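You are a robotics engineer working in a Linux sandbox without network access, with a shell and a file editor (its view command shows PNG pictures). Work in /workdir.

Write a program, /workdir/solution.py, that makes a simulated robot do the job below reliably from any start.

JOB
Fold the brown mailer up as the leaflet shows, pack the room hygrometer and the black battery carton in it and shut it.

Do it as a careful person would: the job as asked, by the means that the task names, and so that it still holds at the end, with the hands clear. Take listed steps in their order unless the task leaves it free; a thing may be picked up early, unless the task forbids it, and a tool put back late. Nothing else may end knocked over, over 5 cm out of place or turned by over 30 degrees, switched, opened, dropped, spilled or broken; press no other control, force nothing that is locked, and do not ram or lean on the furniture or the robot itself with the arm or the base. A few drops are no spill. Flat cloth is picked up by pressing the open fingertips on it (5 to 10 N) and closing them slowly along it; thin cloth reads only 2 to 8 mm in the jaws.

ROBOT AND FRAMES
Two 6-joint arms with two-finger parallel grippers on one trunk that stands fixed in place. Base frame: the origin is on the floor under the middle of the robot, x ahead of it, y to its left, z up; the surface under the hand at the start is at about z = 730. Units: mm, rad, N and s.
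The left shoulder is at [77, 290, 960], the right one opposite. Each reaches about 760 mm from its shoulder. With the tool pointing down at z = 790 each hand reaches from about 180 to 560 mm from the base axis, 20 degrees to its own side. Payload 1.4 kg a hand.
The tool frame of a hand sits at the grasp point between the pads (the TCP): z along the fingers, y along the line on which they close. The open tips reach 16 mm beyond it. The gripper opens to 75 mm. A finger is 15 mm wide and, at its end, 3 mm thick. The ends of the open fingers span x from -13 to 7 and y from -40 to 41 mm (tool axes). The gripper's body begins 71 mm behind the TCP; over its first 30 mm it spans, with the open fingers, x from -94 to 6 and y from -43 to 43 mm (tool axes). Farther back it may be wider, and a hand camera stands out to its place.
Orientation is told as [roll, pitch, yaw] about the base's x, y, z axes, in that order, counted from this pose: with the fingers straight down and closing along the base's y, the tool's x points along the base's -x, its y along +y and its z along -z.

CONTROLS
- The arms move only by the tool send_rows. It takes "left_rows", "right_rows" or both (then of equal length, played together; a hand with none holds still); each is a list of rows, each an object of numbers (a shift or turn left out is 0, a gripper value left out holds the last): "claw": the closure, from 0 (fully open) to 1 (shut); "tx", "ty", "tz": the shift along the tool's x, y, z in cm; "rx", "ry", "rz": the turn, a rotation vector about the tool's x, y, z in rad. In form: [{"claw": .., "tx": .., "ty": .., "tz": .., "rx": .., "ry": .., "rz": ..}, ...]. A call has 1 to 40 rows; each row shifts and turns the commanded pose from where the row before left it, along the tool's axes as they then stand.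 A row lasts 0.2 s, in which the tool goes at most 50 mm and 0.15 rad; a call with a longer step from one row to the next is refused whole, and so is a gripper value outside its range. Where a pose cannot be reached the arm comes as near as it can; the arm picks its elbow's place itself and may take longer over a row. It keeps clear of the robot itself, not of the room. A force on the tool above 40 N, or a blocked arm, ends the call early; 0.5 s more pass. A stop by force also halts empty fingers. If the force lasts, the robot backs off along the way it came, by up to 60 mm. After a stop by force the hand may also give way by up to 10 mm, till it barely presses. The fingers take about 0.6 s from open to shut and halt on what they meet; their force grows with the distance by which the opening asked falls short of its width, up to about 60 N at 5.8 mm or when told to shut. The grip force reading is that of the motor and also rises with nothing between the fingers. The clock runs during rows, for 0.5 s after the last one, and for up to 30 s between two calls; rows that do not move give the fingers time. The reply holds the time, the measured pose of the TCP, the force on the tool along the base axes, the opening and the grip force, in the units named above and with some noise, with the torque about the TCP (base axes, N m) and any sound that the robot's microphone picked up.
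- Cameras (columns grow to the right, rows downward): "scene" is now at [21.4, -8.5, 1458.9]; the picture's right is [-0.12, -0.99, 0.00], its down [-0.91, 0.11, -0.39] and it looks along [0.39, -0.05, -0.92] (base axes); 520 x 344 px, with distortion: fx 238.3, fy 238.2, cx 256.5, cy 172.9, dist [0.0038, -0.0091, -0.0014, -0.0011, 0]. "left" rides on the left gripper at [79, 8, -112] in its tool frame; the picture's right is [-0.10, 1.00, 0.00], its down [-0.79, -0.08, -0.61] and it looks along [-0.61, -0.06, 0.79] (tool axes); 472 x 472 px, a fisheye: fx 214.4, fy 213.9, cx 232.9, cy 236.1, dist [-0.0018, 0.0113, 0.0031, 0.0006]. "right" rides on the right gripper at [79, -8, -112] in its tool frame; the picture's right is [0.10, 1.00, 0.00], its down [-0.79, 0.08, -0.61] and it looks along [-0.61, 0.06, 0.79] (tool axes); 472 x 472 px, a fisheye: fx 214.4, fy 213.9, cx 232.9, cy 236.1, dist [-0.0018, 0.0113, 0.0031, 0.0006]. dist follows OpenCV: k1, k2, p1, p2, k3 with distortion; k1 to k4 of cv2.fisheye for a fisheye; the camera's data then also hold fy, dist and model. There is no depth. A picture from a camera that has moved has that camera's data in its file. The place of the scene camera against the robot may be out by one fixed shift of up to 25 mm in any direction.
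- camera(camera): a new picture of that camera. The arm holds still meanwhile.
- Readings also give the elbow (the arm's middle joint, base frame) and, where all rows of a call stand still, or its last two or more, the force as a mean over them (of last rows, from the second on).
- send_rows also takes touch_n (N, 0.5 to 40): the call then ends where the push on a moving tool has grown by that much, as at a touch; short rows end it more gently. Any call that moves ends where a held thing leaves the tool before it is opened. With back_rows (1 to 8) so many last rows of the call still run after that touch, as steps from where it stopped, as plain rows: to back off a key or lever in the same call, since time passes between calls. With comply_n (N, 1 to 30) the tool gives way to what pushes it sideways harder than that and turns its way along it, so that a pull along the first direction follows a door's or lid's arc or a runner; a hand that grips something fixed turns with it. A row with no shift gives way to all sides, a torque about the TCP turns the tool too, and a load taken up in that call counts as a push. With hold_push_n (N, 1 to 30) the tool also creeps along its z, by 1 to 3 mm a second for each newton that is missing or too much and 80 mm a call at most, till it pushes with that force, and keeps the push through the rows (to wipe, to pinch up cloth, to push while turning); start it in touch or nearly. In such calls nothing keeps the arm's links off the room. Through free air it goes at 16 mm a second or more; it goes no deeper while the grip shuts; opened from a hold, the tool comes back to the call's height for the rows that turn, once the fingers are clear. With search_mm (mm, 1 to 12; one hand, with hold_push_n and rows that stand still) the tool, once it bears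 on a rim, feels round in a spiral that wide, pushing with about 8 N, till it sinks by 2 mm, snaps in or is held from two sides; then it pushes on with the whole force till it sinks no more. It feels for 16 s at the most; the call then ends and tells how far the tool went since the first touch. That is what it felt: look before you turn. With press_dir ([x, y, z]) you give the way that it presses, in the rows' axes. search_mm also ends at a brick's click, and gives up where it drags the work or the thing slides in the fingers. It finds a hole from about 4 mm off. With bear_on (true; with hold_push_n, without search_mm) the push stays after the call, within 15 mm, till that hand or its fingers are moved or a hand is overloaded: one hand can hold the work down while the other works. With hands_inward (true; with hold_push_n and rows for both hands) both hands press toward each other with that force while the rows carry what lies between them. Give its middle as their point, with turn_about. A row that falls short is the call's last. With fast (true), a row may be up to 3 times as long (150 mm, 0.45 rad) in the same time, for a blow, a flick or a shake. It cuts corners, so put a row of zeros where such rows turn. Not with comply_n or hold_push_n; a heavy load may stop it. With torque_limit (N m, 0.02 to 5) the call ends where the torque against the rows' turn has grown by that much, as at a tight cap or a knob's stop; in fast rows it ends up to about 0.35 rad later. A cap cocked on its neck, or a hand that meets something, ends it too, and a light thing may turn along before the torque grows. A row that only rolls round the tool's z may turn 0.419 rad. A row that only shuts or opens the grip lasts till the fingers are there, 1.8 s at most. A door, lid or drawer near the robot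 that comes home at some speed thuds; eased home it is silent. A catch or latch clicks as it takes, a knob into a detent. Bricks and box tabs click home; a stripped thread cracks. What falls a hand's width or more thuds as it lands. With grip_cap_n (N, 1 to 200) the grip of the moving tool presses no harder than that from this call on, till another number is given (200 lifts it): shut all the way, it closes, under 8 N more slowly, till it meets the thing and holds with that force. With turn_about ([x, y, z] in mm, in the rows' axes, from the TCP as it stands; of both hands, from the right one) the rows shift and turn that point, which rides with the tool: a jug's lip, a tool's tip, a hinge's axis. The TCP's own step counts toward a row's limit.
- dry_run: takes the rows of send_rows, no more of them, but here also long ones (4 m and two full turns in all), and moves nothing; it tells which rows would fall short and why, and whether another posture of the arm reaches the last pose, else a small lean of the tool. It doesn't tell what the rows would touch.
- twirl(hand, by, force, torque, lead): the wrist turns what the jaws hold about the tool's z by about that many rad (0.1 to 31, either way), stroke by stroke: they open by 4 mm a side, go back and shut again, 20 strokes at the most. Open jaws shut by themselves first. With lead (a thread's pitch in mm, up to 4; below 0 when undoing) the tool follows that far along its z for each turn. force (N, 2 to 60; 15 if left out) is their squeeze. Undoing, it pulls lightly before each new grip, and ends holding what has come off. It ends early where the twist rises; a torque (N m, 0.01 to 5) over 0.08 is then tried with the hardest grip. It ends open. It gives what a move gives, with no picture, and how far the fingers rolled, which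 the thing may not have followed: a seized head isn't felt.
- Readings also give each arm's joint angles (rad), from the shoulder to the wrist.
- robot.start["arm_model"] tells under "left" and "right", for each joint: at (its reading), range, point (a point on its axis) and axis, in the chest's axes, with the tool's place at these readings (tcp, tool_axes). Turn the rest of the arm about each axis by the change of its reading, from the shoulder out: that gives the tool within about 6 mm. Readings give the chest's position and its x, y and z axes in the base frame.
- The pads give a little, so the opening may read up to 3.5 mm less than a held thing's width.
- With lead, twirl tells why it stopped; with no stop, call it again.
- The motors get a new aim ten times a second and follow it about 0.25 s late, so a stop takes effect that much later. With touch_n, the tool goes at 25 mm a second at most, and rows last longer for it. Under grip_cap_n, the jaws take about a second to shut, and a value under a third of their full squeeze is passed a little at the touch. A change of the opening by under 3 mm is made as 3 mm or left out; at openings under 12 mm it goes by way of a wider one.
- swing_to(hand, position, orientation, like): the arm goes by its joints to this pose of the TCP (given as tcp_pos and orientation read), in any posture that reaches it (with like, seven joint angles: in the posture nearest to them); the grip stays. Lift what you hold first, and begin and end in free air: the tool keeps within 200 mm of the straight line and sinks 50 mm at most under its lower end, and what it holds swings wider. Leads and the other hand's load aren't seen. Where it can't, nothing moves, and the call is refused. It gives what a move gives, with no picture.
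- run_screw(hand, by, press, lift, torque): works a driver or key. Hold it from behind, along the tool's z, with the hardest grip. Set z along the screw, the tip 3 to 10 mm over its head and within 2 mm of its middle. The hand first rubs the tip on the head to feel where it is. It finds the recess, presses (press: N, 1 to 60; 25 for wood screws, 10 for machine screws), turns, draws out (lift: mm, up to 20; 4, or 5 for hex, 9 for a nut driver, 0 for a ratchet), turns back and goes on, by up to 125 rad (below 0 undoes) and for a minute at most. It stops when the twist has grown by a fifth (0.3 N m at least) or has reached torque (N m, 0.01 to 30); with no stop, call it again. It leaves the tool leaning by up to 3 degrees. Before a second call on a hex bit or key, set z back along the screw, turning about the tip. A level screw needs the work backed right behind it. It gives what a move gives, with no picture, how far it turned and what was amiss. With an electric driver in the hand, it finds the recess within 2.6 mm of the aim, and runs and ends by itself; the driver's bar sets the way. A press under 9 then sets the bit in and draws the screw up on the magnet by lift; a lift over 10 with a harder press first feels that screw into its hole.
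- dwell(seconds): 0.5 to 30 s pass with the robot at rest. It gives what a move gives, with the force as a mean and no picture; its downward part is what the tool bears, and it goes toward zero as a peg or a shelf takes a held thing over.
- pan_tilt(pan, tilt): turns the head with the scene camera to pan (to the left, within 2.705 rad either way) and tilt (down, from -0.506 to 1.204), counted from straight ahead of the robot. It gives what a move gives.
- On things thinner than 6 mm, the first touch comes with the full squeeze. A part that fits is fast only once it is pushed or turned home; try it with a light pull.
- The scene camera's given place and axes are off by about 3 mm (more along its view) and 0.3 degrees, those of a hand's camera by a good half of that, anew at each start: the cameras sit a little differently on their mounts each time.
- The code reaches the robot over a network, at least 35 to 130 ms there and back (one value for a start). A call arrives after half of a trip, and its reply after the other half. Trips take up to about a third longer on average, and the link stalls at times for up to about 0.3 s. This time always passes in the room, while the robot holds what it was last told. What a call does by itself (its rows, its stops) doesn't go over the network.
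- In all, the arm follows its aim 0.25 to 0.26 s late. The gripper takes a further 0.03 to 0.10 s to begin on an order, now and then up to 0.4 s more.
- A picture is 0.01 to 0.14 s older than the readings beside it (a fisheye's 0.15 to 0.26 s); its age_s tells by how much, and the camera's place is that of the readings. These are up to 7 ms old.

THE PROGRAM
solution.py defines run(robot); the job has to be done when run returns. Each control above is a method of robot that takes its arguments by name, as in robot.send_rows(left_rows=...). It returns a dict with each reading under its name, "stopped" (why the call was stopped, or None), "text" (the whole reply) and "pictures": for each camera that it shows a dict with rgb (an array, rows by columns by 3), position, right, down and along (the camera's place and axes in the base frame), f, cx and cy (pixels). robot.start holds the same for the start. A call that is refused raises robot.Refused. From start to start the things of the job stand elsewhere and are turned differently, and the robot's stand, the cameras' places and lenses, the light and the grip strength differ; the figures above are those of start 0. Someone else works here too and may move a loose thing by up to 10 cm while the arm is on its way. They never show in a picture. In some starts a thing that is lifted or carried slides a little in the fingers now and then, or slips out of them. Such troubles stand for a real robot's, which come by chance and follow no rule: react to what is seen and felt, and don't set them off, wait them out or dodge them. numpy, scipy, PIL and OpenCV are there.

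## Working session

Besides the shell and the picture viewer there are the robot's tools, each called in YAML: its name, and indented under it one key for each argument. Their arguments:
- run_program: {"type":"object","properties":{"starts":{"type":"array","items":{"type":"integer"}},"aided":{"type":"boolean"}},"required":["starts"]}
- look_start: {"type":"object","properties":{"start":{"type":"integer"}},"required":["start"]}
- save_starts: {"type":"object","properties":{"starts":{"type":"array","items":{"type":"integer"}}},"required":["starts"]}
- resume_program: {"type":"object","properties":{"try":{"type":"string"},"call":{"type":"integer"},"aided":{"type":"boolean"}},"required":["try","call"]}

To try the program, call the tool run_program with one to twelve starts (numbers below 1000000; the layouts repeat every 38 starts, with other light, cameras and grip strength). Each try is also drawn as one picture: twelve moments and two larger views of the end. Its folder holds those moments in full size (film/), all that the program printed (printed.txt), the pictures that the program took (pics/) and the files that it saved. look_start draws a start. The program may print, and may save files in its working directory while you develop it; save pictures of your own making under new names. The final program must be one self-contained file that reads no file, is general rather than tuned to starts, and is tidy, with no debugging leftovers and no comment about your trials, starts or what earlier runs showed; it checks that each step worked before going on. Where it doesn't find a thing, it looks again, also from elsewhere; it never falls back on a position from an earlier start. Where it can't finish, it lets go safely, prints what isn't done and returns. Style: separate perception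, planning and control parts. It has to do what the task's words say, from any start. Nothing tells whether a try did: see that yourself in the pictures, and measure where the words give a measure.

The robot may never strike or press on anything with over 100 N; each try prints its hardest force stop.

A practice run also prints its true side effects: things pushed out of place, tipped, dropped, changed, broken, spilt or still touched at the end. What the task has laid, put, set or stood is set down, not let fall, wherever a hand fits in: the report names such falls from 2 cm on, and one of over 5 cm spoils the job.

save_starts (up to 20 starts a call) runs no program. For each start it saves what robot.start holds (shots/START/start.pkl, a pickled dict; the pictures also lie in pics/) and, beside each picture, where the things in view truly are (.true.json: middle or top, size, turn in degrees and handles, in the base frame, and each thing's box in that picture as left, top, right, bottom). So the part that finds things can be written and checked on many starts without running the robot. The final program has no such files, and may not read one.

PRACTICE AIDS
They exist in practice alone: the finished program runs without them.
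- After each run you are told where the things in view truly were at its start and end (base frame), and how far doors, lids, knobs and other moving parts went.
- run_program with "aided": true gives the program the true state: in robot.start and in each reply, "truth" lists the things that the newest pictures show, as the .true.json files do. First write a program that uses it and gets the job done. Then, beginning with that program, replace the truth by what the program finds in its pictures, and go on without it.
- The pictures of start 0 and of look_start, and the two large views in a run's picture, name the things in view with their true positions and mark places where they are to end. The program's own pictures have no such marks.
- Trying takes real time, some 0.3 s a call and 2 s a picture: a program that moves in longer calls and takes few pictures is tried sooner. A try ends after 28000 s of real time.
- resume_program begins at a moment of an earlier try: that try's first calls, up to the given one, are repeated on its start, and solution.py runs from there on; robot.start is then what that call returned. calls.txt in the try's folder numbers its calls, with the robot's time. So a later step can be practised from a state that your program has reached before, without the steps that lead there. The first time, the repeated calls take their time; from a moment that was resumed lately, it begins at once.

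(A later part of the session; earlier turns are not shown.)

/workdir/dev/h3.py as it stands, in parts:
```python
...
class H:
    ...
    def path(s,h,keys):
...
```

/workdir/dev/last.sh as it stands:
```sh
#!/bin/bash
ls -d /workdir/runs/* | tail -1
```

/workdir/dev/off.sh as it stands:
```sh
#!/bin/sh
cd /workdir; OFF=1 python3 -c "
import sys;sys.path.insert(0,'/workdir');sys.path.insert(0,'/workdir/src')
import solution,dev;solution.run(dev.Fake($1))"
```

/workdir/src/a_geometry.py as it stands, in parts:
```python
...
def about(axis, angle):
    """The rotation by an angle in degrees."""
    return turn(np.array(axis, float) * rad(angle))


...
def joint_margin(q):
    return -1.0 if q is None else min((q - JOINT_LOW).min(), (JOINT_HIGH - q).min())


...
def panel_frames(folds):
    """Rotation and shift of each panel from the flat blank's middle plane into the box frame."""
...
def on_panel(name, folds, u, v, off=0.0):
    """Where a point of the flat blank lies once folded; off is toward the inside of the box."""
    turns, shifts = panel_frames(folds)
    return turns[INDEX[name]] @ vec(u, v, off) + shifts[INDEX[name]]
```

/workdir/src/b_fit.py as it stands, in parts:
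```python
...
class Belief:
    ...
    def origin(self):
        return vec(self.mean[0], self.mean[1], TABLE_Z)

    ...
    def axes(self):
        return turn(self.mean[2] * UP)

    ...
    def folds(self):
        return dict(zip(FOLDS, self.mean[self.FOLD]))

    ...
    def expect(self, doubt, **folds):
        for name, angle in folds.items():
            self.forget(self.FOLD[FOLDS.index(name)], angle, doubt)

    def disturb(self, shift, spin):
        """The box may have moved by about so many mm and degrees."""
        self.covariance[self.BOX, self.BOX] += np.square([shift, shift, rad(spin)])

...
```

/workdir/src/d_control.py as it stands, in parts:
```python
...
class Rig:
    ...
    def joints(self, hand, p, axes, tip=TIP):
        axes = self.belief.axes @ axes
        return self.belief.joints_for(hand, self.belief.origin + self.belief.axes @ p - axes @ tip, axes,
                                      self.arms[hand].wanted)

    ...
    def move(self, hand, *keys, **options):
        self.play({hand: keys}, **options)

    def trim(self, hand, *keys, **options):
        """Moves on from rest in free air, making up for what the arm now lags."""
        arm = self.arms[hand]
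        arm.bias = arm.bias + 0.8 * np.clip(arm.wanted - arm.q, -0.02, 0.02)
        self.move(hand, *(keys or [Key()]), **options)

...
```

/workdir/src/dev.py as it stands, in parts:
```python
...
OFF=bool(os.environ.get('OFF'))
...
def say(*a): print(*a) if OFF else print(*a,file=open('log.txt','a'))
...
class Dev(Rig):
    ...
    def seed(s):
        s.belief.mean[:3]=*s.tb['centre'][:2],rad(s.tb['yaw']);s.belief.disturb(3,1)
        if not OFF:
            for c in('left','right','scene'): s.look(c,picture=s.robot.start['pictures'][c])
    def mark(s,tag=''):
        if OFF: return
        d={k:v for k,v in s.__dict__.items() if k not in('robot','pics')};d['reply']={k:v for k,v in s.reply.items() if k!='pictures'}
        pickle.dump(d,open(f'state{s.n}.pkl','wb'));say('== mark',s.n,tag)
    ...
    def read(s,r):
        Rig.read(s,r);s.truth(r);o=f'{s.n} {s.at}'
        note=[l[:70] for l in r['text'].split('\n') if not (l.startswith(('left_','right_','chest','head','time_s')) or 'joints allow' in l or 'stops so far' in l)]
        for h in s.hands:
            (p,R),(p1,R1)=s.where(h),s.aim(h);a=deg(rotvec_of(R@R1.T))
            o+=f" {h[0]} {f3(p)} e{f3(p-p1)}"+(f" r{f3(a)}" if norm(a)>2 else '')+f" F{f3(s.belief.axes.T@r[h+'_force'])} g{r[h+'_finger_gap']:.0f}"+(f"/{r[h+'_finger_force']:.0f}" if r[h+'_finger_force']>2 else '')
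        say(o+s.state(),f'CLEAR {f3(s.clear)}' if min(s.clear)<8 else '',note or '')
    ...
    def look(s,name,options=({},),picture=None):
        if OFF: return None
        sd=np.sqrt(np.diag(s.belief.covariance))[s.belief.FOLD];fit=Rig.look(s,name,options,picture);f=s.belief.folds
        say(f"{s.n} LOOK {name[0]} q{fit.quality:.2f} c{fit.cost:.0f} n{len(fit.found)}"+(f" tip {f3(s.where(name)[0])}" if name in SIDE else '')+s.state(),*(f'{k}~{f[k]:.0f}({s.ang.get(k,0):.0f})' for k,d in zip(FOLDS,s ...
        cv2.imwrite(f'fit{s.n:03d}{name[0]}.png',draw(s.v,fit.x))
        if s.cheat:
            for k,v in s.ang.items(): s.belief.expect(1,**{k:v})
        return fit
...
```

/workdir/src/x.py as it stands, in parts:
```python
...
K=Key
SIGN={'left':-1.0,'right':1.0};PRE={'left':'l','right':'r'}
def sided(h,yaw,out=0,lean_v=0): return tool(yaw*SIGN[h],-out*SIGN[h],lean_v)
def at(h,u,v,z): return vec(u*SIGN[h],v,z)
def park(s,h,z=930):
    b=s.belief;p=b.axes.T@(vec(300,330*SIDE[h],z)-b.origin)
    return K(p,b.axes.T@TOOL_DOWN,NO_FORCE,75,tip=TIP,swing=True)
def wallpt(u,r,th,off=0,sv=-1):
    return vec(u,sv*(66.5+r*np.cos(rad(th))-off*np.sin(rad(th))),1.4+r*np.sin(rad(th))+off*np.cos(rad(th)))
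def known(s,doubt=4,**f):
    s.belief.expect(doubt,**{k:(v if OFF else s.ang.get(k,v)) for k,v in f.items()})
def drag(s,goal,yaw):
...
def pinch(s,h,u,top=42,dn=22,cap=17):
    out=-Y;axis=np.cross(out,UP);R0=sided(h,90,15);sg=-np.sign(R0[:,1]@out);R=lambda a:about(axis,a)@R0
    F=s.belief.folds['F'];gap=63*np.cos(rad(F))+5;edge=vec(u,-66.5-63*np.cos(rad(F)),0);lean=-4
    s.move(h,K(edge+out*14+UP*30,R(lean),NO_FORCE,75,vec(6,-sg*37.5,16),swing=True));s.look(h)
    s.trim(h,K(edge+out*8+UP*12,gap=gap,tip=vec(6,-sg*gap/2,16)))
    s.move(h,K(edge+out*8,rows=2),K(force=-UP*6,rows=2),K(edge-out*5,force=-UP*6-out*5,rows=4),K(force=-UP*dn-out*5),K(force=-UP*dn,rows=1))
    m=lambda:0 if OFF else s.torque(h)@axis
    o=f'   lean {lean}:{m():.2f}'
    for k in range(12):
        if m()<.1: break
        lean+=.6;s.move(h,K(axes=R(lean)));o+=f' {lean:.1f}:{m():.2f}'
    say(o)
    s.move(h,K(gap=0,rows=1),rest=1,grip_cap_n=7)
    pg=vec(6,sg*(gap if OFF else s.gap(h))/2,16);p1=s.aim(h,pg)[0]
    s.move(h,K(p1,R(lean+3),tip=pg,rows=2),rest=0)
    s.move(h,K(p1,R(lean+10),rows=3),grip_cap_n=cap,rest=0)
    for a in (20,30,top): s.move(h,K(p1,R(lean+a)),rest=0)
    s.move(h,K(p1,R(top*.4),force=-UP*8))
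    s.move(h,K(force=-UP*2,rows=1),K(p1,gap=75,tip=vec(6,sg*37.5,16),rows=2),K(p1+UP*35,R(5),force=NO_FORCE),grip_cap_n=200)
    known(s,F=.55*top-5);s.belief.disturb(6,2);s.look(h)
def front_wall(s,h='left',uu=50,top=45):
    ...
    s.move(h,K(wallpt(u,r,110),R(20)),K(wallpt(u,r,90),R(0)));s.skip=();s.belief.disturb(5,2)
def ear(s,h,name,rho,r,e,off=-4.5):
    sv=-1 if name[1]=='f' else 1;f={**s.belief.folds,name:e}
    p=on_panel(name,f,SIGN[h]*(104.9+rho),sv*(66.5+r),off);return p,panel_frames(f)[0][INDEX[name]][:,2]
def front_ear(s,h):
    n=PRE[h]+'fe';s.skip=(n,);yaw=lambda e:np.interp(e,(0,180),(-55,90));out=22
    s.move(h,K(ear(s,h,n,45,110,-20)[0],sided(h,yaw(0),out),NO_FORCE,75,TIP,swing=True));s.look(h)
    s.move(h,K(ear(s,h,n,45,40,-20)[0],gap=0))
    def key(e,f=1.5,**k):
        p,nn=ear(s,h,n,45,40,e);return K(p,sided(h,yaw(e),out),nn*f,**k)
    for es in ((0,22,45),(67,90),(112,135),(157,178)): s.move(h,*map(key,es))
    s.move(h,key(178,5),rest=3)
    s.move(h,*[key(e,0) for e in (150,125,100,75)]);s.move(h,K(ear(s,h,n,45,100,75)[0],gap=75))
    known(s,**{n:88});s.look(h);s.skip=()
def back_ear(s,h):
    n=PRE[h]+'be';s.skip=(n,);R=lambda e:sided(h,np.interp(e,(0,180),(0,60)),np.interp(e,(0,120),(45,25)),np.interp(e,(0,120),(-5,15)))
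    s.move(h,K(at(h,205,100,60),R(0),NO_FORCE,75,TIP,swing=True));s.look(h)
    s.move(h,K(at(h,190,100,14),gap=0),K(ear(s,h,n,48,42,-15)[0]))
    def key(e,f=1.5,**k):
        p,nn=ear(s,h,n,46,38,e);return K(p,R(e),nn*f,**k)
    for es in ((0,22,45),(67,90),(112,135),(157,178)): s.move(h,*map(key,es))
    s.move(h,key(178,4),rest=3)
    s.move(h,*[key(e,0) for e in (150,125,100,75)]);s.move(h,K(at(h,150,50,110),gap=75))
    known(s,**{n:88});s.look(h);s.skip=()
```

```bash
cd /workdir; for r in $(ls -d runs/* | tail -3); do echo == $r; tail -n +4 $r/log.txt | cut -c1-170; done
```

```text
== runs/041_start17
1 drag:17 l -119,-6,51 e-3,-2,-2 F-1,0,1 g75 r 108,-32,50 e1,-3,-3 F0,0,2 g75 box-0,1,1,y-0   
2 LOOK l q0.61 c1 n128 tip -121,-4,50 box-0,0,1,y-0 
3 LOOK r q0.57 c0 n122 tip 109,-33,48 box-0,0,1,y-0 
4 drag:19 l -120,-4,3 e-5,0,0 F0,0,9 g0/39 r 107,-35,2 e0,-6,-1 F2,0,10 g0/42 box-0,0,1,y-0   
5 drag:21 l -119,11,4 e-5,-4,1 F-4,-6,8 g0/39 r 99,-53,3 e1,3,-0 F2,4,7 g0/42 box1,0,1,y-5   
6 drag:22 l -118,9,63 e2,-2,3 F0,0,-2 g75 r 103,-51,62 e4,1,2 F0,0,-2 g75 box1,0,2,y-5   
7 LOOK l q0.61 c4 n134 tip -117,-2,63 box1,-1,2,y-0 
8 LOOK r q0.59 c1 n129 tip 105,-43,62 box-0,-0,2,y-0 
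9 run:7 r 242,-122,201 e-1,0,0 F0,-1,-3 g75 box-0,-0,2,y-0   
== mark 9 dragged
10 pinch:28 l -53,-147,28 e-3,-4,-2 F0,0,1 g75 box-0,-0,2,y-0   
11 LOOK l q0.57 c1 n98 tip -51,-148,27 box0,-1,2,y-0 
12 pinch:29 l -52,-134,13 e-2,4,1 F1,0,2 g68 box0,-1,2,y-0   
13 pinch:30 l -55,-134,-3 e-5,-9,-3 F-1,-3,25 g68 box0,-1,2,y-0   
14 pinch:35 l -55,-134,-3 e-5,-9,-3 F-1,-4,24 g68 box0,-1,2,y-0   
   lean -4:0.67 -3.4:0.00
15 pinch:37 l -55,-133,-3 e-5,-9,-3 F-1,-4,24 g66/5 box0,-1,2,y-0   
16 pinch:39 l -55,-67,-1 e-5,-9,-5 F-2,-4,24 g62/5 box0,-1,2,y-0 F=2  
17 pinch:40 l -54,-66,-1 e-4,-9,-5 r-1,2,-0 F0,-4,23 g62/14 box0,-1,2,y-0 F=9  
18 pinch:41 l -55,-65,-1 e-5,-8,-5 F0,-4,22 g62/12 box0,-1,1,y-0 F=19  
19 pinch:41 l -55,-67,-1 e-5,-9,-5 r-1,1,-1 F0,-3,21 g59/16 box0,-1,1,y-0 F=29  
20 pinch:41 l -55,-66,-1 e-5,-8,-5 r-2,1,-1 F0,-3,20 g59/16 box0,-1,1,y-0 F=42  
21 pinch:42 l -53,-67,1 e-3,-10,-3 r-2,0,-0 F3,1,5 g47 box-1,-1,2,y-0 F=12  
22 pinch:43 l -47,-56,43 e3,1,4 F3,2,-0 g75 box3,23,2,y-1   
23 LOOK l q0.56 c8 n92 tip -49,-81,43 box1,1,2,y-0  F~13(12)
== mark 23 pinched
== runs/041_start23
1 drag:17 l -108,-31,49 e1,-3,-3 F0,0,0 g75 r 113,26,50 e4,-1,-3 F1,1,0 g75 box-1,-0,1,y-0   
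2 LOOK l q0.45 c2 n119 tip -111,-33,47 box-1,-0,1,y-0 
3 LOOK r q0.60 c1 n138 tip 115,28,49 box-1,-0,1,y-0 
4 drag:19 l -109,-33,2 e0,-5,-1 F-1,-1,10 g0/46 r 115,25,3 e6,-3,0 F0,-1,11 g0/46 box-1,-0,1,y-0   
5 drag:21 l -95,-49,3 e2,1,0 F-4,3,5 g0/47 r 85,88,3 e18,-15,1 r-4,-4,-0 F5,-5,10 g0/46 box-9,16,1,y15   
6 drag:22 l -98,-49,62 e-3,1,2 F-1,-1,-2 g75 r 84,85,62 e-2,-2,2 F0,0,-2 g75 box-8,16,2,y15   
7 LOOK l q0.50 c11 n139 tip -103,-41,62 box0,-3,2,y-1 
8 LOOK r q0.61 c1 n134 tip 106,41,62 box-0,-2,2,y-0 
9 run:7 r 330,5,201 e0,0,1 F-1,1,-2 g75 box-0,-2,2,y-0   
== mark 9 dragged
10 pinch:28 l -51,-147,30 e-1,-3,-1 F1,3,-1 g75 box-0,-2,2,y-0   
11 LOOK l q0.49 c1 n100 tip -53,-147,29 box-0,-2,2,y-0 
12 pinch:29 l -51,-137,11 e-1,0,-1 F-1,-2,1 g68 box-0,-2,2,y-0   
13 pinch:30 l -56,-138,-3 e-6,-13,-3 r-2,2,-0 F0,1,27 g68 box-1,0,2,y-0   
14 pinch:35 l -55,-135,-2 e-5,-11,-2 r-2,2,-0 F1,0,25 g68 box-1,0,2,y-0   
15 pinch:35 l -55,-134,-2 e-5,-10,-2 r-2,2,-1 F0,-7,25 g68 box-1,0,2,y-0   
   lean -4:0.74 -3.4:0.39 -2.8:-0.77
16 pinch:37 l -55,-132,-2 e-5,-8,-2 r-2,2,-1 F0,-5,24 g62/7 box-1,0,2,y-0   
17 pinch:39 l -55,-69,-1 e-5,-10,-4 r-2,2,-1 F-1,-4,26 g62/7 box-1,0,2,y-0 F=3  
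18 pinch:40 l -54,-69,-0 e-4,-9,-3 r-2,2,-1 F0,-3,26 g61/16 box-1,0,2,y-0 F=10  
19 pinch:41 l -55,-68,1 e-5,-8,-2 r-2,2,-1 F0,-3,24 g60/11 box-1,0,2,y-0 F=21  
20 pinch:41 l -55,-68,2 e-5,-8,-1 r-2,1,-1 F0,-1,23 g59/17 box-1,0,1,y-0 F=30  
21 pinch:41 l -55,-67,2 e-5,-7,-1 r-2,1,-1 F-2,-3,21 g58/15 box-1,0,1,y-0 F=43  
22 pinch:42 l -54,-68,1 e-4,-8,-2 F1,0,1 g28 box-1,-3,2,y-0 F=12  ['stopped in row 7 (left hand): the held thing left the tool; the comman']
23 pinch:42 l -52,-62,-0 e-2,-2,-3 F0,0,1 g16 box-1,-4,2,y-0   
24 pinch:43 l -50,-58,41 e0,1,3 F1,3,-1 g75 box-1,-1,2,y-0   
25 LOOK l q0.47 c0 n100 tip -49,-59,41 box-0,-1,2,y-0  F~13(12)
== mark 25 pinched
== runs/041_start24
1 drag:17 l -115,-2,51 e-2,-4,-2 F-1,1,2 g75 r 114,-8,51 e2,-3,-2 F0,0,2 g75 box1,0,1,y-0   
2 LOOK l q0.46 c1 n93 tip -116,-5,52 box1,0,1,y-0 
3 LOOK r q0.53 c1 n137 tip 117,-6,49 box1,0,1,y-0 
4 drag:19 l -117,-4,4 e-4,-5,1 F0,-1,14 g0/44 r 116,-9,1 e4,-4,-2 F0,2,9 g0/39 box1,0,1,y-0   
5 drag:21 l -114,27,4 e-4,-7,1 F-1,-7,10 g0/45 r 119,12,1 e7,-2,-2 F1,-5,5 g0/39 box2,19,1,y-1   
6 drag:22 l -111,28,62 e3,0,2 F1,2,-1 g75 r 118,12,63 e-1,0,3 F1,-2,-1 g75 box2,19,2,y-1   
7 LOOK l q0.43 c2 n94 tip -112,5,61 box1,-0,2,y0 
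8 LOOK r q0.55 c1 n142 tip 115,-5,62 box-0,-0,2,y0 
9 run:7 r 357,-87,203 e1,1,3 F0,1,-1 g75 box-0,-0,2,y0   
== mark 9 dragged
10 pinch:28 l -51,-146,30 e-1,-2,-1 F2,2,-0 g75 box-0,-0,2,y0   
11 LOOK l q0.41 c1 n81 tip -52,-147,29 box-0,-0,2,y0 
12 pinch:29 l -54,-139,9 e-4,-2,-3 F1,0,1 g68 box-0,-0,2,y0   
13 pinch:30 l -56,-136,-1 e-6,-12,-1 r-2,1,-0 F1,-1,28 g68 box-0,-0,2,y0   
14 pinch:35 l -55,-136,-1 e-5,-11,-1 r-2,2,0 F0,-8,26 g68 box-0,-0,2,y0   
   lean -4:0.59 -3.4:-0.46
15 pinch:37 l -56,-134,-1 e-6,-10,-1 r-2,2,-0 F0,-6,26 g63/6 box-0,-1,2,y0   
16 pinch:39 l -56,-69,0 e-6,-10,-4 r-2,2,-0 F-1,-6,27 g61/6 box-0,-1,2,y0 F=2  
17 pinch:40 l -56,-69,1 e-6,-10,-3 r-1,2,-1 F-1,-4,24 g60/14 box-0,-1,2,y0 F=9  
18 pinch:41 l -55,-68,2 e-5,-9,-2 r-2,2,-1 F0,-4,25 g60/13 box-0,-1,2,y0 F=20  
19 pinch:41 l -55,-69,3 e-5,-9,-1 r-2,2,-1 F0,-3,22 g59/16 box-0,-1,2,y0 F=30  
20 pinch:41 l -55,-68,3 e-5,-8,-1 r-2,1,-1 F-1,-2,22 g59/15 box-0,-1,2,y0 F=42  
21 pinch:42 l -55,-73,5 e-5,-14,1 r-2,1,0 F-1,-1,1 g41 box-0,1,2,y0 F=18  ['stopped in row 6 (left hand): the held thing left the tool; the comman']
22 pinch:42 l -52,-59,1 e-2,0,-3 F0,0,1 g20 box-0,1,2,y-1 F=16  
23 pinch:43 l -51,-59,40 e-1,0,2 F1,3,-1 g75 box-0,2,2,y-1   
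24 LOOK l q0.50 c1 n92 tip -47,-60,42 box3,0,2,y-0  F~16(16)
== mark 24 pinched
```

```bash
cd /workdir; python3 - <<'E'
s=open('src/x.py').read()
s=s.replace("K(edge-out*5,force=-UP*6-out*5,rows=4)","K(edge-out*9,force=-UP*6-out*5,rows=4)")
s=s.replace("""    s.move(h,K(p1,R(top*.4),force=-UP*8))
    s.move(h,K(force=-UP*2,rows=1),K(p1,gap=75,tip=vec(6,sg*37.5,16),rows=2),K(p1+UP*35,R(5),force=NO_FORCE),grip_cap_n=200)
    known(s,F=.55*top-5)""","""    s.move(h,K(force=-UP*8,rows=2),K(p1,gap=75,tip=vec(6,sg*37.5,16),rows=2),K(p1+UP*20,force=NO_FORCE),K(p1+UP*45,R(5)),grip_cap_n=200)
    known(s,F=.55*(top+F)-8)""")
a=s.index('def ear(')
s=s[:a]+'''def ear(s,h,name,rho,r,e,off=-4.5):
    sv=-1 if name[1]=='f' else 1;f={**s.belief.folds,name:e}
    p=on_panel(name,f,SIGN[h]*(104.9+rho),sv*(66.5+r),off);return p,panel_frames(f)[0][INDEX[name]][:,2]
def sweep(s,h,n,R,rho,r,top):
    def key(e,f=1.5,**k):
        p,nn=ear(s,h,n,rho,r,e);return K(p,R(e),nn*f,**k)
    es=np.linspace(0,top,9)
    for part in (es[:3],es[3:5],es[5:7],es[7:]): s.move(h,*map(key,part),rest=0)
    s.move(h,key(top,3),rest=2)
    s.move(h,*[key(e,0) for e in np.linspace(top,.5*top-20,5)[1:]])
    known(s,**{n:.5*top})
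def front_ear(s,h,top=165):
    n=PRE[h]+'fe';s.skip=(n,);R=lambda e:sided(h,np.interp(e,(0,180),(-55,90)),22)
    s.move(h,K(ear(s,h,n,45,110,-20)[0],R(0),NO_FORCE,75,TIP,swing=True));s.look(h)
    s.move(h,K(ear(s,h,n,45,40,-20)[0],gap=0))
    sweep(s,h,n,R,45,40,top)
    s.move(h,K(s.aim(h)[0]+at(h,15,0,65)),K(gap=75,rows=2));s.look(h);s.skip=()
def tilt(s,h,a):
    p,R=s.aim(h);pivot=at(h,108.3,0,0);T=about(Y*SIGN[h],a)
    return K(pivot+T@(p-pivot),T@R,-UP*3),K(p,R,s.belief.axes.T@s.arms[h].force)
def flat_back_ear(s,h,top=168):
    n=PRE[h]+'be';o=OTHER[h];s.skip=(n,);R=lambda e:sided(h,0,np.interp(e,(90,170),(48,25)),0)
    s.move(h,K(at(h,205,92,45),R(0),NO_FORCE,75,TIP,swing=True));s.look(h)
    s.trim(h,K(at(h,195,92,11),gap=0))
    up,down=tilt(s,o,10);s.move(o,up,rest=2)
    s.move(h,K(at(h,143,92,11)),rest=2);s.move(o,down)
    def key(e,f=1.5,**k):
        p,nn=ear(s,h,n,40,25,e);return K(p,R(e),nn*f,**k)
    es=np.linspace(25,top,8)
    for part in (es[:2],es[2:4],es[4:6],es[6:]): s.move(h,*map(key,part),rest=0)
    s.move(h,key(top,3),rest=2)
    s.move(h,*[key(e,0) for e in (140,115,90,65)],K(at(h,135,90,100)),K(gap=75,rows=2))
    known(s,**{n:.5*top});s.look(h);s.skip=()
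def pull_back(s,h):
    n=PRE[h]+'be';s.skip=(n,);e=s.belief.folds[n];tip=vec(-2,0,6)
    P=lambda B,e=90:on_panel(n,{'B':B,n:e},SIGN[h]*(104.9+48),66.5+20)
    R=lambda B:sided(h,0,5,np.interp(B,(0,90),(-8,35)))
    s.move(h,K(P(0,e)+UP*40,R(0),NO_FORCE,60,tip));s.trim(h,K(P(0,e)),K(P(0),gap=0,rows=4),grip_cap_n=25,rest=3)
    def key(B):
        r=P(B)-vec(0,66.5,1.4);M=np.interp(B,(0,15,90),(50,170,330));D=np.interp(B,(0,45,90),(3,5,9));H=max(0,(M+D*r[1])/r[2])
        return K(P(B),R(B),vec(0,-min(H,6),-D),pace=10)
    for Bs in ((10,20),(35,50),(65,80),(92,)): s.move(h,*map(key,Bs),rest=1)
    s.move(h,K(force=-UP*15),grip_cap_n=200,rest=2);known(s,B=90,**{n:90});s.skip=();s.belief.disturb(4,2)
def let_go_front(s,h):
    p=s.aim(h)[0];s.move(h,K(force=NO_FORCE),K(p-Y*8,gap=50,rows=3),K(p-Y*10+UP*70),K(gap=75,rows=1));known(s,F=72);s.look(h)
def back_ear(s,h,top=160):
    n=PRE[h]+'be';s.skip=(n,);R=lambda e:sided(h,np.interp(e,(20,120),(0,70)),np.interp(e,(60,150),(48,30)),np.interp(e,(0,90),(0,25)))
    s.move(h,K(at(h,205,85,60),R(0),NO_FORCE,75,TIP,swing=True));s.look(h)
    s.move(h,K(at(h,190,85,35),gap=0),K(ear(s,h,n,45,32,-18)[0]))
    sweep(s,h,n,R,45,32,top)
    s.move(h,K(at(h,175,25,70)),K(gap=75,rows=2));s.look(h);s.skip=()
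def roll_pose(h,a):
    o=min(90,a/1.39);t=min(90,(a-o)*.54);f={PRE[h]+'o':o,PRE[h]+'t':t,PRE[h]+'i':a-o-t}
    return on_panel(PRE[h]+'i',f,SIGN[h]*218,-8,-1.4),panel_frames(f)[0][INDEX[PRE[h]+'i']][:,2],f
def roll(s,h,lv=22):
    o=OTHER[h];s.skip=tuple(PRE[h]+k for k in('o','t','i','fe','be'));R=lambda out:sided(h,0,out,lv)
    tip=lambda g:vec(0,SIGN[h]*g/2,16)
    s.move(h,K(at(h,275,-8,50),R(48),NO_FORCE,75,TIP,swing=True));s.look(h)
    s.trim(h,K(at(h,265,-8,11),gap=0))
    up,down=tilt(s,o,8);s.move(o,up,rest=2)
    s.move(h,K(at(h,215,-8,11)),rest=2);s.move(o,down);s.mark('under')
    def key(a):
        p,nn,f=roll_pose(h,a);g=np.interp(a,(50,110),(0,64));out=45;push=np.interp(a,(0,125,180),(1,2.5,4))
        if a>=170:
            d=at(h,110,-8,26)-p;g=min(75,norm(d));out=deg(np.arctan2(-d[2],abs(d[0])))*np.interp(a,(235,265),(1,0));push*=np.interp(a,(180,240),(1,0))
        return K(p,R(out),nn*push,g,tip(g),rows=3)
    for part in ((20,40,60),(80,100,120),(140,155,170),(185,200),(215,230),(245,260)):
        s.move(h,*map(key,part));s.belief.expect(5,**roll_pose(h,part[-1])[2])
    s.mark('rolled')
    s.move(h,K(at(h,105,-8,22),R(0),-UP*5,0,TIP,rows=3),rest=3)
'''
open('src/x.py','w').write(s)
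E
cat > solution.py <<'E'
import sys; sys.path.insert(0,'/workdir/src')
from x import *
@guard
def run(robot):
    s=Dev(robot);s.seed();s.cheat=True
    drag(s,(378,s.belief.origin[1]),-90)
    s.move('right',park(s,'right'))
    for k in range(4):
        if s.belief.folds['F']<19: pinch(s,'left',-70)
    s.mark('pinched')
    front_wall(s,uu=70);s.mark('F')
    front_ear(s,'right');s.mark('fe')
    flat_back_ear(s,'right');s.mark('be')
    pull_back(s,'right');s.mark('B')
    let_go_front(s,'left');front_ear(s,'left');s.mark('lfe')
    back_ear(s,'left');s.mark('lbe')
    roll(s,'left')
E
sh dev/off.sh "(359,28),-87"; python3 -c "
import sys;sys.path.insert(0,'src')
from x import *
print(sided('left',0,0,0)@vec(0,-1,0))"
```

```text
   lean -4:0.00
   lean -4:0.00
sweep:62 clear 111,10,106 63,-51,41
flat_back:79 PANEL -1 fin F -74,-66,28
flat_back:80 PANEL -1 fin F -70,-66,21
pull_back:96 PANEL 2 fin rfe 105,18,20
pull_back:97 PANEL 2 fin rfe 105,18,20
let_go_fr:99 PANEL -1 fin F -70,-76,91
sweep:62 PANEL 5 body lw -84,-41,52
sweep:64 PANEL 6 body lw -130,-43,51
back_ear:102 PANEL 2 fin lw -205,85,60
sweep:62 PANEL 3 fin lw -117,23,33
sweep:62 PANEL 0 body lw -86,25,33
sweep:62 PANEL 2 body L -64,47,33
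sweep:63 PANEL 2 body L -64,47,33
sweep:64 PANEL 1 body lw -131,30,33
roll:114 PANEL -1 fin rbe 108,18,20
roll:115 PANEL 0 fin rfe 105,18,20
[1. 0. 0.]
```

```bash
cd /workdir; python3 - <<'E'
s=open('src/x.py').read()
a=s.index('def pull_back(');b=s.index('def let_go_front')
s=s[:a]+'''def back_key(h,B,e=90):
    n=PRE[h]+'be';P=on_panel(n,{'B':B,n:e},SIGN[h]*(104.9+48),66.5+20)
    r=P-vec(0,66.5,1.4);M=np.interp(B,(0,15,90),(50,170,330));D=np.interp(B,(0,45,90),(3,5,9));H=max(0,(M+D*r[1])/r[2])
    return K(P,sided(h,0,5,np.interp(B,(0,90),(-8,35))),vec(0,-min(H,6),-D),tip=vec(-2,0,6),pace=10)
def pull_back(s,h):
    n=PRE[h]+'be';s.skip=(n,);k=back_key(h,0,s.belief.folds[n])
    s.move(h,K(k.p+UP*40,k.axes,NO_FORCE,60,k.tip));s.trim(h,K(k.p),K(back_key(h,0).p,gap=0,rows=4),grip_cap_n=25,rest=3)
    for Bs in ((10,20),(35,50),(65,)): s.move(h,*[back_key(h,B) for B in Bs],rest=1)
    known(s,B=65,**{n:90});s.skip=();s.belief.disturb(4,2)
def hold_back(s,h):
    s.move(h,back_key(h,80),back_key(h,92))
    s.move(h,K(force=-UP*15),grip_cap_n=200,rest=2);known(s,B=90)
'''+s[b:]
open('src/x.py','w').write(s)
E
sed -i "s/    roll(s,'left')/    hold_back(s,'right');roll(s,'left')/" solution.py
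sh dev/off.sh "(359,28),-87"
```

```text
   lean -4:0.00
   lean -4:0.00
sweep:62 clear 111,10,106 63,-51,41
flat_back:79 PANEL -1 fin F -74,-66,28
flat_back:80 PANEL -1 fin F -70,-66,21
let_go_fr:101 PANEL -1 fin F -70,-76,91
hold_back:98 PANEL 1 fin rbe 105,18,20
hold_back:99 PANEL 1 fin rbe 105,18,20
roll:116 PANEL -1 fin rbe 108,18,20
roll:117 PANEL 0 fin rfe 105,18,20
```

run_program:
  starts: [24]
  aided: true

```text
start 24: the program ran to its end; ended at 68 s after 40 calls; force stops 1, the hardest at 50 N; side effects: pk box is still touched; pk box front is still touched; picture: runs/042_start24/film.png
truly, at the start (base frame, mm): brown mailer middle [359.0, 28.0, 731.0], turned -87.0 degrees; room hygrometer middle [452.0, 359.0, 740.0], turned 58.0 degrees; brown mailer inside top [363.0, 28.0, 733.0], turned -87.0 degrees; black battery carton middle [382.0, -278.0, 738.0], turned 76.0 degrees; brown mailer left wall top middle [348.0, 202.0, 731.0], turned to 0.0 degrees (shut 90.0, open 0.0); brown mailer left outer wall middle [351.0, 167.0, 731.0], turned to 0.0 degrees (shut 90.0, open 0.0); brown mailer left inner wall middle [346.0, 236.0, 731.0], turned to 0.0 degrees (shut 90.0, open 0.0); brown mailer left front ear middle [254.0, 156.0, 731.0], turned to -0.0 degrees (shut 90.0, open 0.0); brown mailer left back ear middle [447.0, 168.0, 731.0], turned to 0.0 degrees (shut 90.0, open 0.0); brown mailer right front ear middle [270.0, -113.0, 731.0], turned to -0.0 degrees (shut 90.0, open 0.0); brown mailer right wall top middle [369.0, -147.0, 731.0], turned to 0.0 degrees (shut 90.0, open 0.0); brown mailer right outer wall middle [367.0, -112.0, 731.0], turned to 0.0 degrees (shut 90.0, open 0.0); brown mailer right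 inner wall middle [371.0, -181.0, 731.0], turned to 0.0 degrees (shut 90.0, open 0.0); brown mailer right back ear middle [463.0, -101.0, 731.0], turned to 0.0 degrees (shut 90.0, open 0.0); brown mailer front wall middle [261.0, 22.0, 731.0], turned to 0.0 degrees (shut 90.0, open 0.0); brown mailer back wall middle [457.0, 34.0, 731.0], turned to -0.0 degrees (shut 90.0, open 0.0)
truly, at the end (base frame, mm): brown mailer middle [352.0, 23.0, 731.0], turned -89.0 degrees; room hygrometer middle [452.0, 359.0, 740.0], turned 58.0 degrees; brown mailer inside top [356.0, 23.0, 733.0], turned -89.0 degrees; black battery carton middle [382.0, -278.0, 738.0], turned 76.0 degrees; brown mailer left front ear middle [279.0, 157.0, 761.0], turned to -1.2 degrees (shut 90.0, open 0.0); brown mailer front wall middle [281.0, 23.0, 762.0], turned to 81.5 degrees (shut 90.0, open 0.0); brown mailer left outer wall middle [351.0, 163.0, 732.0], turned to 0.3 degrees (shut 90.0, open 0.0); brown mailer left wall top middle [351.0, 198.0, 732.0], turned to 0.2 degrees (shut 90.0, open 0.0); brown mailer left inner wall middle [350.0, 232.0, 732.0], turned to 0.1 degrees (shut 90.0, open 0.0); brown mailer left back ear middle [448.0, 159.0, 732.0], turned to 1.2 degrees (shut 90.0, open 0.0); brown mailer back wall middle [451.0, 24.0, 732.0], turned to -0.0 degrees (shut 90.0, open 0.0); brown mailer right front ear middle [283.0, -112.0, 761.0], turned to 0.0 degrees (shut 90.0, open 0.0); brown mailer right outer wall middle [354.0, -117.0, 732.0], turned to 0.0 degrees (shut 90.0, open 0.0); brown mailer right wall top middle [354.0, -152.0, 732.0], turned to 0.0 degrees (shut 90.0, open 0.0); brown mailer right back ear middle [450.0, -111.0, 732.0], turned to 0.0 degrees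 (shut 90.0, open 0.0); brown mailer left lid wing middle [547.0, 146.0, 732.0], turned to 0.9 degrees (shut 90.0, open 0.0)
truly, parts that move: brown mailer left wall top turns from 90 (shut) to 0 (open) degrees: 0 at the start, 0 to 0.2 on the way, 0.2 at the end; brown mailer left outer wall turns from 90 (shut) to 0 (open) degrees: 0 at the start, 0 to 0.8 on the way, 0.3 at the end; brown mailer left inner wall turns from 90 (shut) to 0 (open) degrees: 0 at the start, 0 to 0.1 on the way, 0.1 at the end; brown mailer left front ear turns from 90 (shut) to 0 (open) degrees: -0 at the start, -1.3 to -0 on the way, -1.2 at the end; brown mailer left back ear turns from 90 (shut) to 0 (open) degrees: 0 at the start, 0 to 1.3 on the way, 1.2 at the end; brown mailer right front ear turns from 90 (shut) to 0 (open) degrees: -0 at the start, -0 to -0 on the way, 0 at the end; brown mailer right wall top turns from 90 (shut) to 0 (open) degrees: 0 at the start, 0 to 0 on the way, 0 at the end; brown mailer right outer wall turns from 90 (shut) to 0 (open) degrees: 0 at the start, 0 to 0.1 on the way, 0 at the end
```

```bash
cd /workdir; tail -n +14 $(sh dev/last.sh)/log.txt | cut -c1-170
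```

```text
11 LOOK l q0.41 c0 n88 tip -73,-148,28 box0,-1,2,y1 
12 pinch:29 l -70,-137,10 e0,1,-2 F0,-1,1 g68 box0,-1,2,y1   
13 pinch:30 l -75,-130,-1 e-5,-10,-1 r-2,1,0 F0,-2,28 g68 box0,1,2,y-0   
14 pinch:35 l -75,-130,-1 e-5,-9,-1 r-2,2,0 F-1,-8,26 g68 box0,1,2,y-0   
   lean -4:0.60 -3.4:-0.70
15 pinch:37 l -75,-129,-1 e-5,-8,-1 r-2,2,0 F-1,-7,26 g66/5 box0,-0,2,y-0   
16 pinch:39 l -76,-63,0 e-6,-10,-4 r-2,2,-0 F-1,-6,27 g66/7 box0,-0,2,y-0 F=3  
17 pinch:40 l -75,-63,1 e-5,-9,-3 r-2,2,-0 F-1,-5,26 g65/15 box0,-0,2,y-0 F=10  
18 pinch:41 l -75,-65,2 e-5,-11,-2 r-3,2,-0 F1,-4,24 g60/14 box0,-0,2,y-0 F=21  
19 pinch:41 l -75,-65,2 e-5,-11,-1 r-2,1,-1 F-1,-4,23 g59/17 box0,-0,2,y-0 F=31  
20 pinch:41 l -74,-64,3 e-4,-10,-1 r-2,1,-1 F0,-3,22 g59/16 box0,-0,2,y-0 F=43  
21 pinch:42 l -70,-39,-14 e0,14,-63 r-31,0,-2 F0,0,2 g0/40 box0,2,2,y-0 F=12  ['stopped in row 2 (left hand): the held thing left the tool; the comman']
22 pinch:42 l -71,-52,49 e-1,2,-0 F1,2,-1 g75 box0,3,2,y-0   
23 LOOK l q0.43 c1 n88 tip -70,-58,49 box0,-2,2,y-0  F~13(12)
24 pinch:28 l -73,-144,29 e-3,-2,-1 F1,2,-2 g75 box0,-2,2,y-0   
25 LOOK l q0.43 c0 n87 tip -73,-143,29 box0,-2,2,y-0 
26 pinch:29 l -73,-139,9 e-3,-3,-3 F-1,0,1 g67 box0,-2,2,y-0   
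27 pinch:30 l -76,-130,-1 e-6,-11,-1 r-2,1,-0 F0,0,28 g67/2 box0,-1,2,y-0   
28 pinch:35 l -75,-129,-1 e-5,-10,-1 r-2,2,0 F-2,-8,28 g67 box0,-1,2,y-0   
   lean -4:0.63 -3.4:-0.91
29 pinch:37 l -75,-128,-1 e-5,-9,-1 r-2,2,-0 F0,-8,27 g65/6 box0,-1,2,y-0   
30 pinch:39 l -76,-64,0 e-6,-11,-4 r-1,2,-0 F-1,-7,27 g65/5 box0,-1,2,y-0 F=15  
31 pinch:40 l -76,-64,2 e-6,-10,-2 r-2,2,-0 F0,-4,26 g64/13 box0,-1,2,y-0 F=23  
32 pinch:41 l -75,-66,2 e-5,-12,-2 r-3,2,-0 F0,-3,24 g59/15 box0,-1,2,y-0 F=34  
33 pinch:41 l -75,-65,3 e-5,-12,-1 r-2,2,-1 F0,-3,22 g58/11 box0,-1,2,y-0 F=44  
34 pinch:41 l -75,-64,4 e-5,-11,-0 r-3,2,-1 F0,-2,21 g58/11 box1,-1,2,y-0 F=56  
35 pinch:42 l -71,-49,21 e-1,5,-28 r-35,0,0 F0,3,5 g2/57 box3,-39,2,y1 F=128 lbe=1 lfe=-1 lo=1 lw=1  ['stopped in row 2 (left hand): the held thing left the tool; the com
36 pinch:42 l -72,-64,33 e-2,-10,-16 r-2,1,-1 F1,2,-1 g75 box3,-34,2,y-0 F=63 lo=0  
37 LOOK l q0.13 c0 n58 tip -72,-64,33 box3,-34,2,y-0  F~63(63)
== mark 37 pinched
38 front_wal:47 l -75,-110,16 e-5,-10,-14 r-2,1,-1 F2,1,-1 g75 box3,-34,2,y-0   
39 front_wal:47 l -77,-106,1 e-7,-7,-2 F-3,-7,28 g74 box3,-34,1,y-0   
40 front_wal:51 l -73,-89,2 e-3,-23,10 r-2,2,-0 F-1,-3,6 g29 box5,-29,1,y-0 F=82  ['stopped in row 12 (left hand): the force on the tool passed its limit ']
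EXC Trouble('stopped in row 12 (left hand): the force on the tool passed its limit at 50 N (the readings are from after the stop); the commanded pose is now the measured 
```

```bash
cd /workdir; python3 - <<'E'
s=open('src/x.py').read()
a=s.index("    for a in (20,30,top): s.move");b=s.index('def ear(')
s=s[:a]+'''    s.move(h,K(p1,R(lean+top)),rest=0)
    if F<9:
        s.move(h,K(p1,gap=75,tip=vec(6,sg*37.5,16),force=-UP*12,rows=2),K(p1+UP*20,force=NO_FORCE),K(p1+UP*45,R(5)))
        known(s,F=.55*(top+F)-11);s.belief.disturb(6,2);see(s,h);return
    d=63*np.sin(rad(F))-1;lam=lean+top+3;s.skip=('F',);off=p1-vec(u,-66.5,2.8)
    def st(g): return K(wallpt(u,63-np.hypot(g,d),lam+deg(np.arctan2(d,g)),1.4)+off*vec(1,0,0),R(lean+top),-UP*7,g,vec(6,sg*g/2,16),rows=2)
    s.move(h,K(force=-UP*10,gap=54,tip=vec(6,sg*27,16),rows=2))
    s.move(h,*map(st,(42,30,20,12,6,0)),grip_cap_n=200,rest=3)
    s.move(h,K(wallpt(u,63-d,105),R(15)),K(wallpt(u,63-d,85),R(0),-UP*2),K(gap=50,rows=2),K(wallpt(u,85,90),force=NO_FORCE),K(gap=75,rows=1))
    known(s,F=65);s.belief.disturb(12,3);see(s,h);s.skip=()
def see(s,h):
    for name,doubt in ((h,0),(h,15),('scene',25)):
        s.belief.disturb(doubt,doubt/4);fit=s.look(name)
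        if OFF or fit.quality>.33: break
def grip_front(s,h,uu=70):
    u=uu*SIGN[h];R=sided(h,90,22);s.skip=('F',)
    s.move(h,K(vec(u,-76,80),R,NO_FORCE,60,TIP));s.trim(h,K(vec(u,-76,28)))
    s.move(h,K(vec(u,-66.5,28),gap=0,rows=5),K(force=-UP*10),grip_cap_n=200,rest=2);known(s,F=90);s.belief.disturb(3,1)
def carry(s,h,goal,yaw):
    b=s.belief;spin=(yaw-deg(b.mean[2])+180)%360-180;shift=b.axes.T@(vec(*goal,TABLE_Z)-b.origin);p,R=s.aim(h);T=about(UP,spin);f=b.axes.T@s.arms[h].force
    s.move(h,K(force=NO_FORCE),K(T@p+shift,T@R,pace=10),K(force=f),rest=2)
    b.mean[:3]=*goal,b.mean[2]+rad(spin);b.disturb(5,2)
def overfold(s,h,top=48):
    p,R=s.aim(h);hinge=vec(p[0],-66.5,1.4);go=lambda a:K(hinge+about(-X,a)@(p-hinge),about(-X,a)@R)
    s.move(h,go(20),go(top),rest=2);s.move(h,go(20),go(0))
'''+s[b:]
s=s.replace("    s.move(h,K(gap=0,rows=1),rest=1,grip_cap_n=7)","    s.move(h,K(gap=0,rows=1),rest=1,grip_cap_n=7)")
open('src/x.py','w').write(s)
E
cat > solution.py <<'E'
import sys; sys.path.insert(0,'/workdir/src')
from x import *
@guard
def run(robot):
    s=Dev(robot);s.seed();s.cheat=True
    drag(s,(378,s.belief.origin[1]),-90)
    s.move('right',park(s,'right'))
    for k in range(4):
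        if s.belief.folds['F']<40: pinch(s,'left',-70,40)
    s.mark('pinched')
    grip_front(s,'left');carry(s,'left',(360,s.belief.origin[1]),-90);overfold(s,'left');s.mark('F')
    front_ear(s,'right');s.mark('fe')
    flat_back_ear(s,'right');s.mark('be')
    pull_back(s,'right');s.mark('B')
    let_go_front(s,'left');front_ear(s,'left');s.mark('lfe')
    back_ear(s,'left');s.mark('lbe')
    hold_back(s,'right');roll(s,'left')
E
sh dev/off.sh "(359,28),-87" | grep -v PANEL
```

```text
   lean -4:0.00
   lean -4:0.00
sweep:74 clear 81,13,98 63,-51,41
sweep:75 clear 74,14,96 130,-29,41
hold_back:110 clear 3,233,71 105,18,20
roll:128 clear 13,264,70 105,18,20
```

```bash
cd /workdir; sed -i 's/(0,90),(-8,35)/(0,90),(-8,29)/' src/x.py; sed -i 's/(360,s.bel/(365,s.bel/' solution.py; sh dev/off.sh "(359,28),-87" | grep -v fin
```

```text
   lean -4:0.00
   lean -4:0.00
sweep:74 clear 86,13,100 63,-51,41
sweep:75 clear 79,14,99 130,-29,41
```

run_program:
  starts: [24]
  aided: true

```text
start 24: the program ran to its end; ended at 70 s after 37 calls; force stops 0; side effects: pk box front is still touched; picture: runs/043_start24/film.png
truly, at the start (base frame, mm): brown mailer middle [359.0, 28.0, 731.0], turned -87.0 degrees; room hygrometer middle [452.0, 359.0, 740.0], turned 58.0 degrees; brown mailer inside top [363.0, 28.0, 733.0], turned -87.0 degrees; black battery carton middle [382.0, -278.0, 738.0], turned 76.0 degrees; brown mailer left wall top middle [348.0, 202.0, 731.0], turned to 0.0 degrees (shut 90.0, open 0.0); brown mailer left outer wall middle [351.0, 167.0, 731.0], turned to 0.0 degrees (shut 90.0, open 0.0); brown mailer left inner wall middle [346.0, 236.0, 731.0], turned to 0.0 degrees (shut 90.0, open 0.0); brown mailer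 left front ear middle [254.0, 156.0, 731.0], turned to -0.0 degrees (shut 90.0, open 0.0); brown mailer left back ear middle [447.0, 168.0, 731.0], turned to 0.0 degrees (shut 90.0, open 0.0); brown mailer right front ear middle [270.0, -113.0, 731.0], turned to -0.0 degrees (shut 90.0, open 0.0); brown mailer right wall top middle [369.0, -147.0, 731.0], turned to 0.0 degrees (shut 90.0, open 0.0); brown mailer right outer wall middle [367.0, -112.0, 731.0], turned to 0.0 degrees (shut 90.0, open 0.0); brown mailer right inner wall middle [371.0, -181.0, 731.0], turned to 0.0 degrees (shut 90.0, open 0.0); brown mailer right back ear middle [463.0, -101.0, 731.0], turned to 0.0 degrees (shut 90.0, open 0.0); brown mailer front wall middle [261.0, 22.0, 731.0], turned to 0.0 degrees (shut 90.0, open 0.0); brown mailer back wall middle [457.0, 34.0, 731.0], turned to -0.0 degrees (shut 90.0, open 0.0)
truly, at the end (base frame, mm): brown mailer middle [374.0, 24.0, 732.0], turned -90.0 degrees; room hygrometer middle [452.0, 359.0, 740.0], turned 58.0 degrees; brown mailer inside top [378.0, 24.0, 733.0], turned -90.0 degrees; black battery carton middle [382.0, -278.0, 738.0], turned 76.0 degrees; brown mailer left front ear middle [306.0, 159.0, 762.0], turned to -0.5 degrees (shut 90.0, open 0.0); brown mailer front wall middle [307.0, 24.0, 763.0], turned to 88.6 degrees (shut 90.0, open 0.0); brown mailer left outer wall middle [374.0, 164.0, 732.0], turned to 0.1 degrees (shut 90.0, open 0.0); brown mailer left wall top middle [374.0, 199.0, 732.0], turned to -0.0 degrees (shut 90.0, open 0.0); brown mailer left inner wall middle [374.0, 234.0, 732.0], turned to -0.0 degrees (shut 90.0, open 0.0); brown mailer left back ear middle [471.0, 159.0, 732.0], turned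 to 1.0 degrees (shut 90.0, open 0.0); brown mailer back wall middle [472.0, 25.0, 732.0], turned to -0.0 degrees (shut 90.0, open 0.0); brown mailer right front ear middle [307.0, -110.0, 762.0], turned to 0.0 degrees (shut 90.0, open 0.0); brown mailer right outer wall middle [374.0, -116.0, 732.0], turned to 0.0 degrees (shut 90.0, open 0.0); brown mailer right wall top middle [374.0, -150.0, 732.0], turned to -0.0 degrees (shut 90.0, open 0.0); brown mailer right back ear middle [471.0, -110.0, 732.0], turned to 0.0 degrees (shut 90.0, open 0.0); brown mailer left lid wing middle [570.0, 145.0, 732.0], turned to 1.0 degrees (shut 90.0, open 0.0)
truly, parts that move: brown mailer left wall top turns from 90 (shut) to 0 (open) degrees: 0 at the start, 0 to 0 on the way, -0 at the end; brown mailer left outer wall turns from 90 (shut) to 0 (open) degrees: 0 at the start, 0 to 0.6 on the way, 0.1 at the end; brown mailer left inner wall turns from 90 (shut) to 0 (open) degrees: 0 at the start, 0 to 0 on the way, -0 at the end; brown mailer left front ear turns from 90 (shut) to 0 (open) degrees: -0 at the start, -0.5 to -0 on the way, -0.5 at the end; brown mailer left back ear turns from 90 (shut) to 0 (open) degrees: 0 at the start, 0 to 1.1 on the way, 1 at the end; brown mailer right front ear turns from 90 (shut) to 0 (open) degrees: -0 at the start, -0 to -0 on the way, 0 at the end; brown mailer right wall top turns from 90 (shut) to 0 (open) degrees: 0 at the start, 0 to 0 on the way, -0 at the end; brown mailer right outer wall turns from 90 (shut) to 0 (open) degrees: 0 at the start, 0 to 0.1 on the way, 0 at the end
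```

```bash
cd /workdir; tail -n +22 $(sh dev/last.sh)/log.txt | cut -c1-150
```

```text
18 pinch:41 l -74,-63,3 e-4,-10,-1 r-2,1,-1 F0,-3,21 g59/16 box-0,0,2,y-0 F=41  
19 pinch:43 l -70,-52,50 e0,1,1 F2,3,-1 g75 box1,3,2,y-0 F=14  
20 LOOK l q0.44 c1 n93 tip -69,-58,50 box1,-1,2,y0  F~14(14)
21 pinch:28 l -72,-143,29 e-2,-2,-0 F2,2,-1 g75 box1,-1,2,y0   
22 LOOK l q0.38 c1 n86 tip -74,-144,30 box1,-2,2,y0 
23 pinch:29 l -73,-138,10 e-3,-2,-2 F0,1,2 g67 box1,-2,2,y0   
24 pinch:30 l -76,-130,-1 e-6,-11,-1 r-2,1,-0 F-1,-1,29 g68 box1,-1,2,y0   
25 pinch:35 l -76,-130,-0 e-6,-11,-0 r-2,2,0 F-2,-6,29 g68 box1,-1,2,y0   
   lean -4:0.59 -3.4:-0.09
26 pinch:37 l -76,-130,-1 e-6,-11,-1 r-2,2,-0 F0,-6,28 g66/7 box1,-1,2,y0   
27 pinch:39 l -76,-65,1 e-6,-13,-3 r-2,2,-0 F0,-5,26 g61/15 box1,-1,2,y0 F=16  
28 pinch:40 l -76,-65,2 e-6,-12,-2 r-2,2,-0 F-1,-4,27 g60/14 box1,-1,2,y0 F=24  
29 pinch:41 l -75,-64,3 e-5,-12,-1 r-2,2,-1 F1,-3,21 g58/11 box1,-1,2,y0 F=55  
30 pinch:47 l -74,-69,9 e-4,-11,2 r-2,2,-0 F1,-2,6 g55/6 box1,0,1,y0 F=56  
31 pinch:48 l -71,-35,43 e-1,-1,5 F0,-4,8 g2/58 box5,2,2,y0 F=126  
32 pinch:49 l -67,-64,91 e3,3,4 F0,0,-1 g75 box4,1,2,y-1 F=65 lbe=1 lo=1  
33 LOOK l q0.53 c1 n126 tip -67,-67,92 box2,-1,2,y0  F~65(65)
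== mark 33 pinched
34 grip_fron:57 l -70,-76,81 e0,0,1 F3,2,0 g60 box2,-1,2,y0   
35 grip_fron:57 l -71,-79,25 e-1,-3,-3 F1,0,1 g60 box2,-1,2,y0   
36 grip_fron:58 l -70,-66,28 e0,0,0 F0,-2,16 g2/58 box4,-1,2,y0 F=90 lo=0 lw=1  
37 carry:61 l -71,-77,28 e-1,8,-0 F-4,0,17 g2/58 box2,-9,2,y0 F=89  
EXC Trouble('the left hand cannot reach [-70. -47.  19.]') ['run:11', 'overfold:65', 'move:157', 'play:78', 'play:120', 'plan:108', 'reach:98']
```

```bash
cd /workdir; python3 - <<'E'
s=open('src/x.py').read()
s=s.replace("R=sided(h,90,22);s.skip=('F',)","R=sided(h,90,28);s.skip=('F',)")
s=s.replace("    s.move(h,go(20),go(top),rest=2)","    top=max(a for a in range(0,top+1,2) if joint_margin(s.joints(h,go(a).p,go(a).axes))>.04);say('top',top)\n    s.move(h,go(20),go(top),rest=2)")
open('src/x.py','w').write(s)
E
cat > solution.py <<'E'
import sys; sys.path.insert(0,'/workdir/src')
from x import *
@guard
def run(robot):
    s=Dev(robot,(43,33))
    grip_front(s,'left');carry(s,'left',(365,s.belief.origin[1]),-82);overfold(s,'left');carry(s,'left',(365,s.belief.origin[1]),-90);s.mark('F')
    front_ear(s,'right');s.mark('fe')
    flat_back_ear(s,'right');s.mark('be')
    pull_back(s,'right');s.mark('B')
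    let_go_front(s,'left');front_ear(s,'left');s.mark('lfe')
    back_ear(s,'left');s.mark('lbe')
    hold_back(s,'right');roll(s,'left')
E
OFF=1 python3 -c "import solution,dev;solution.run(None)" | grep -v fin
```

```text
top 48
sweep:74 clear 90,9,93 63,-51,41
sweep:75 clear 78,14,93 63,-51,41
hold_back:111 clear 9,224,74 105,18,20
```

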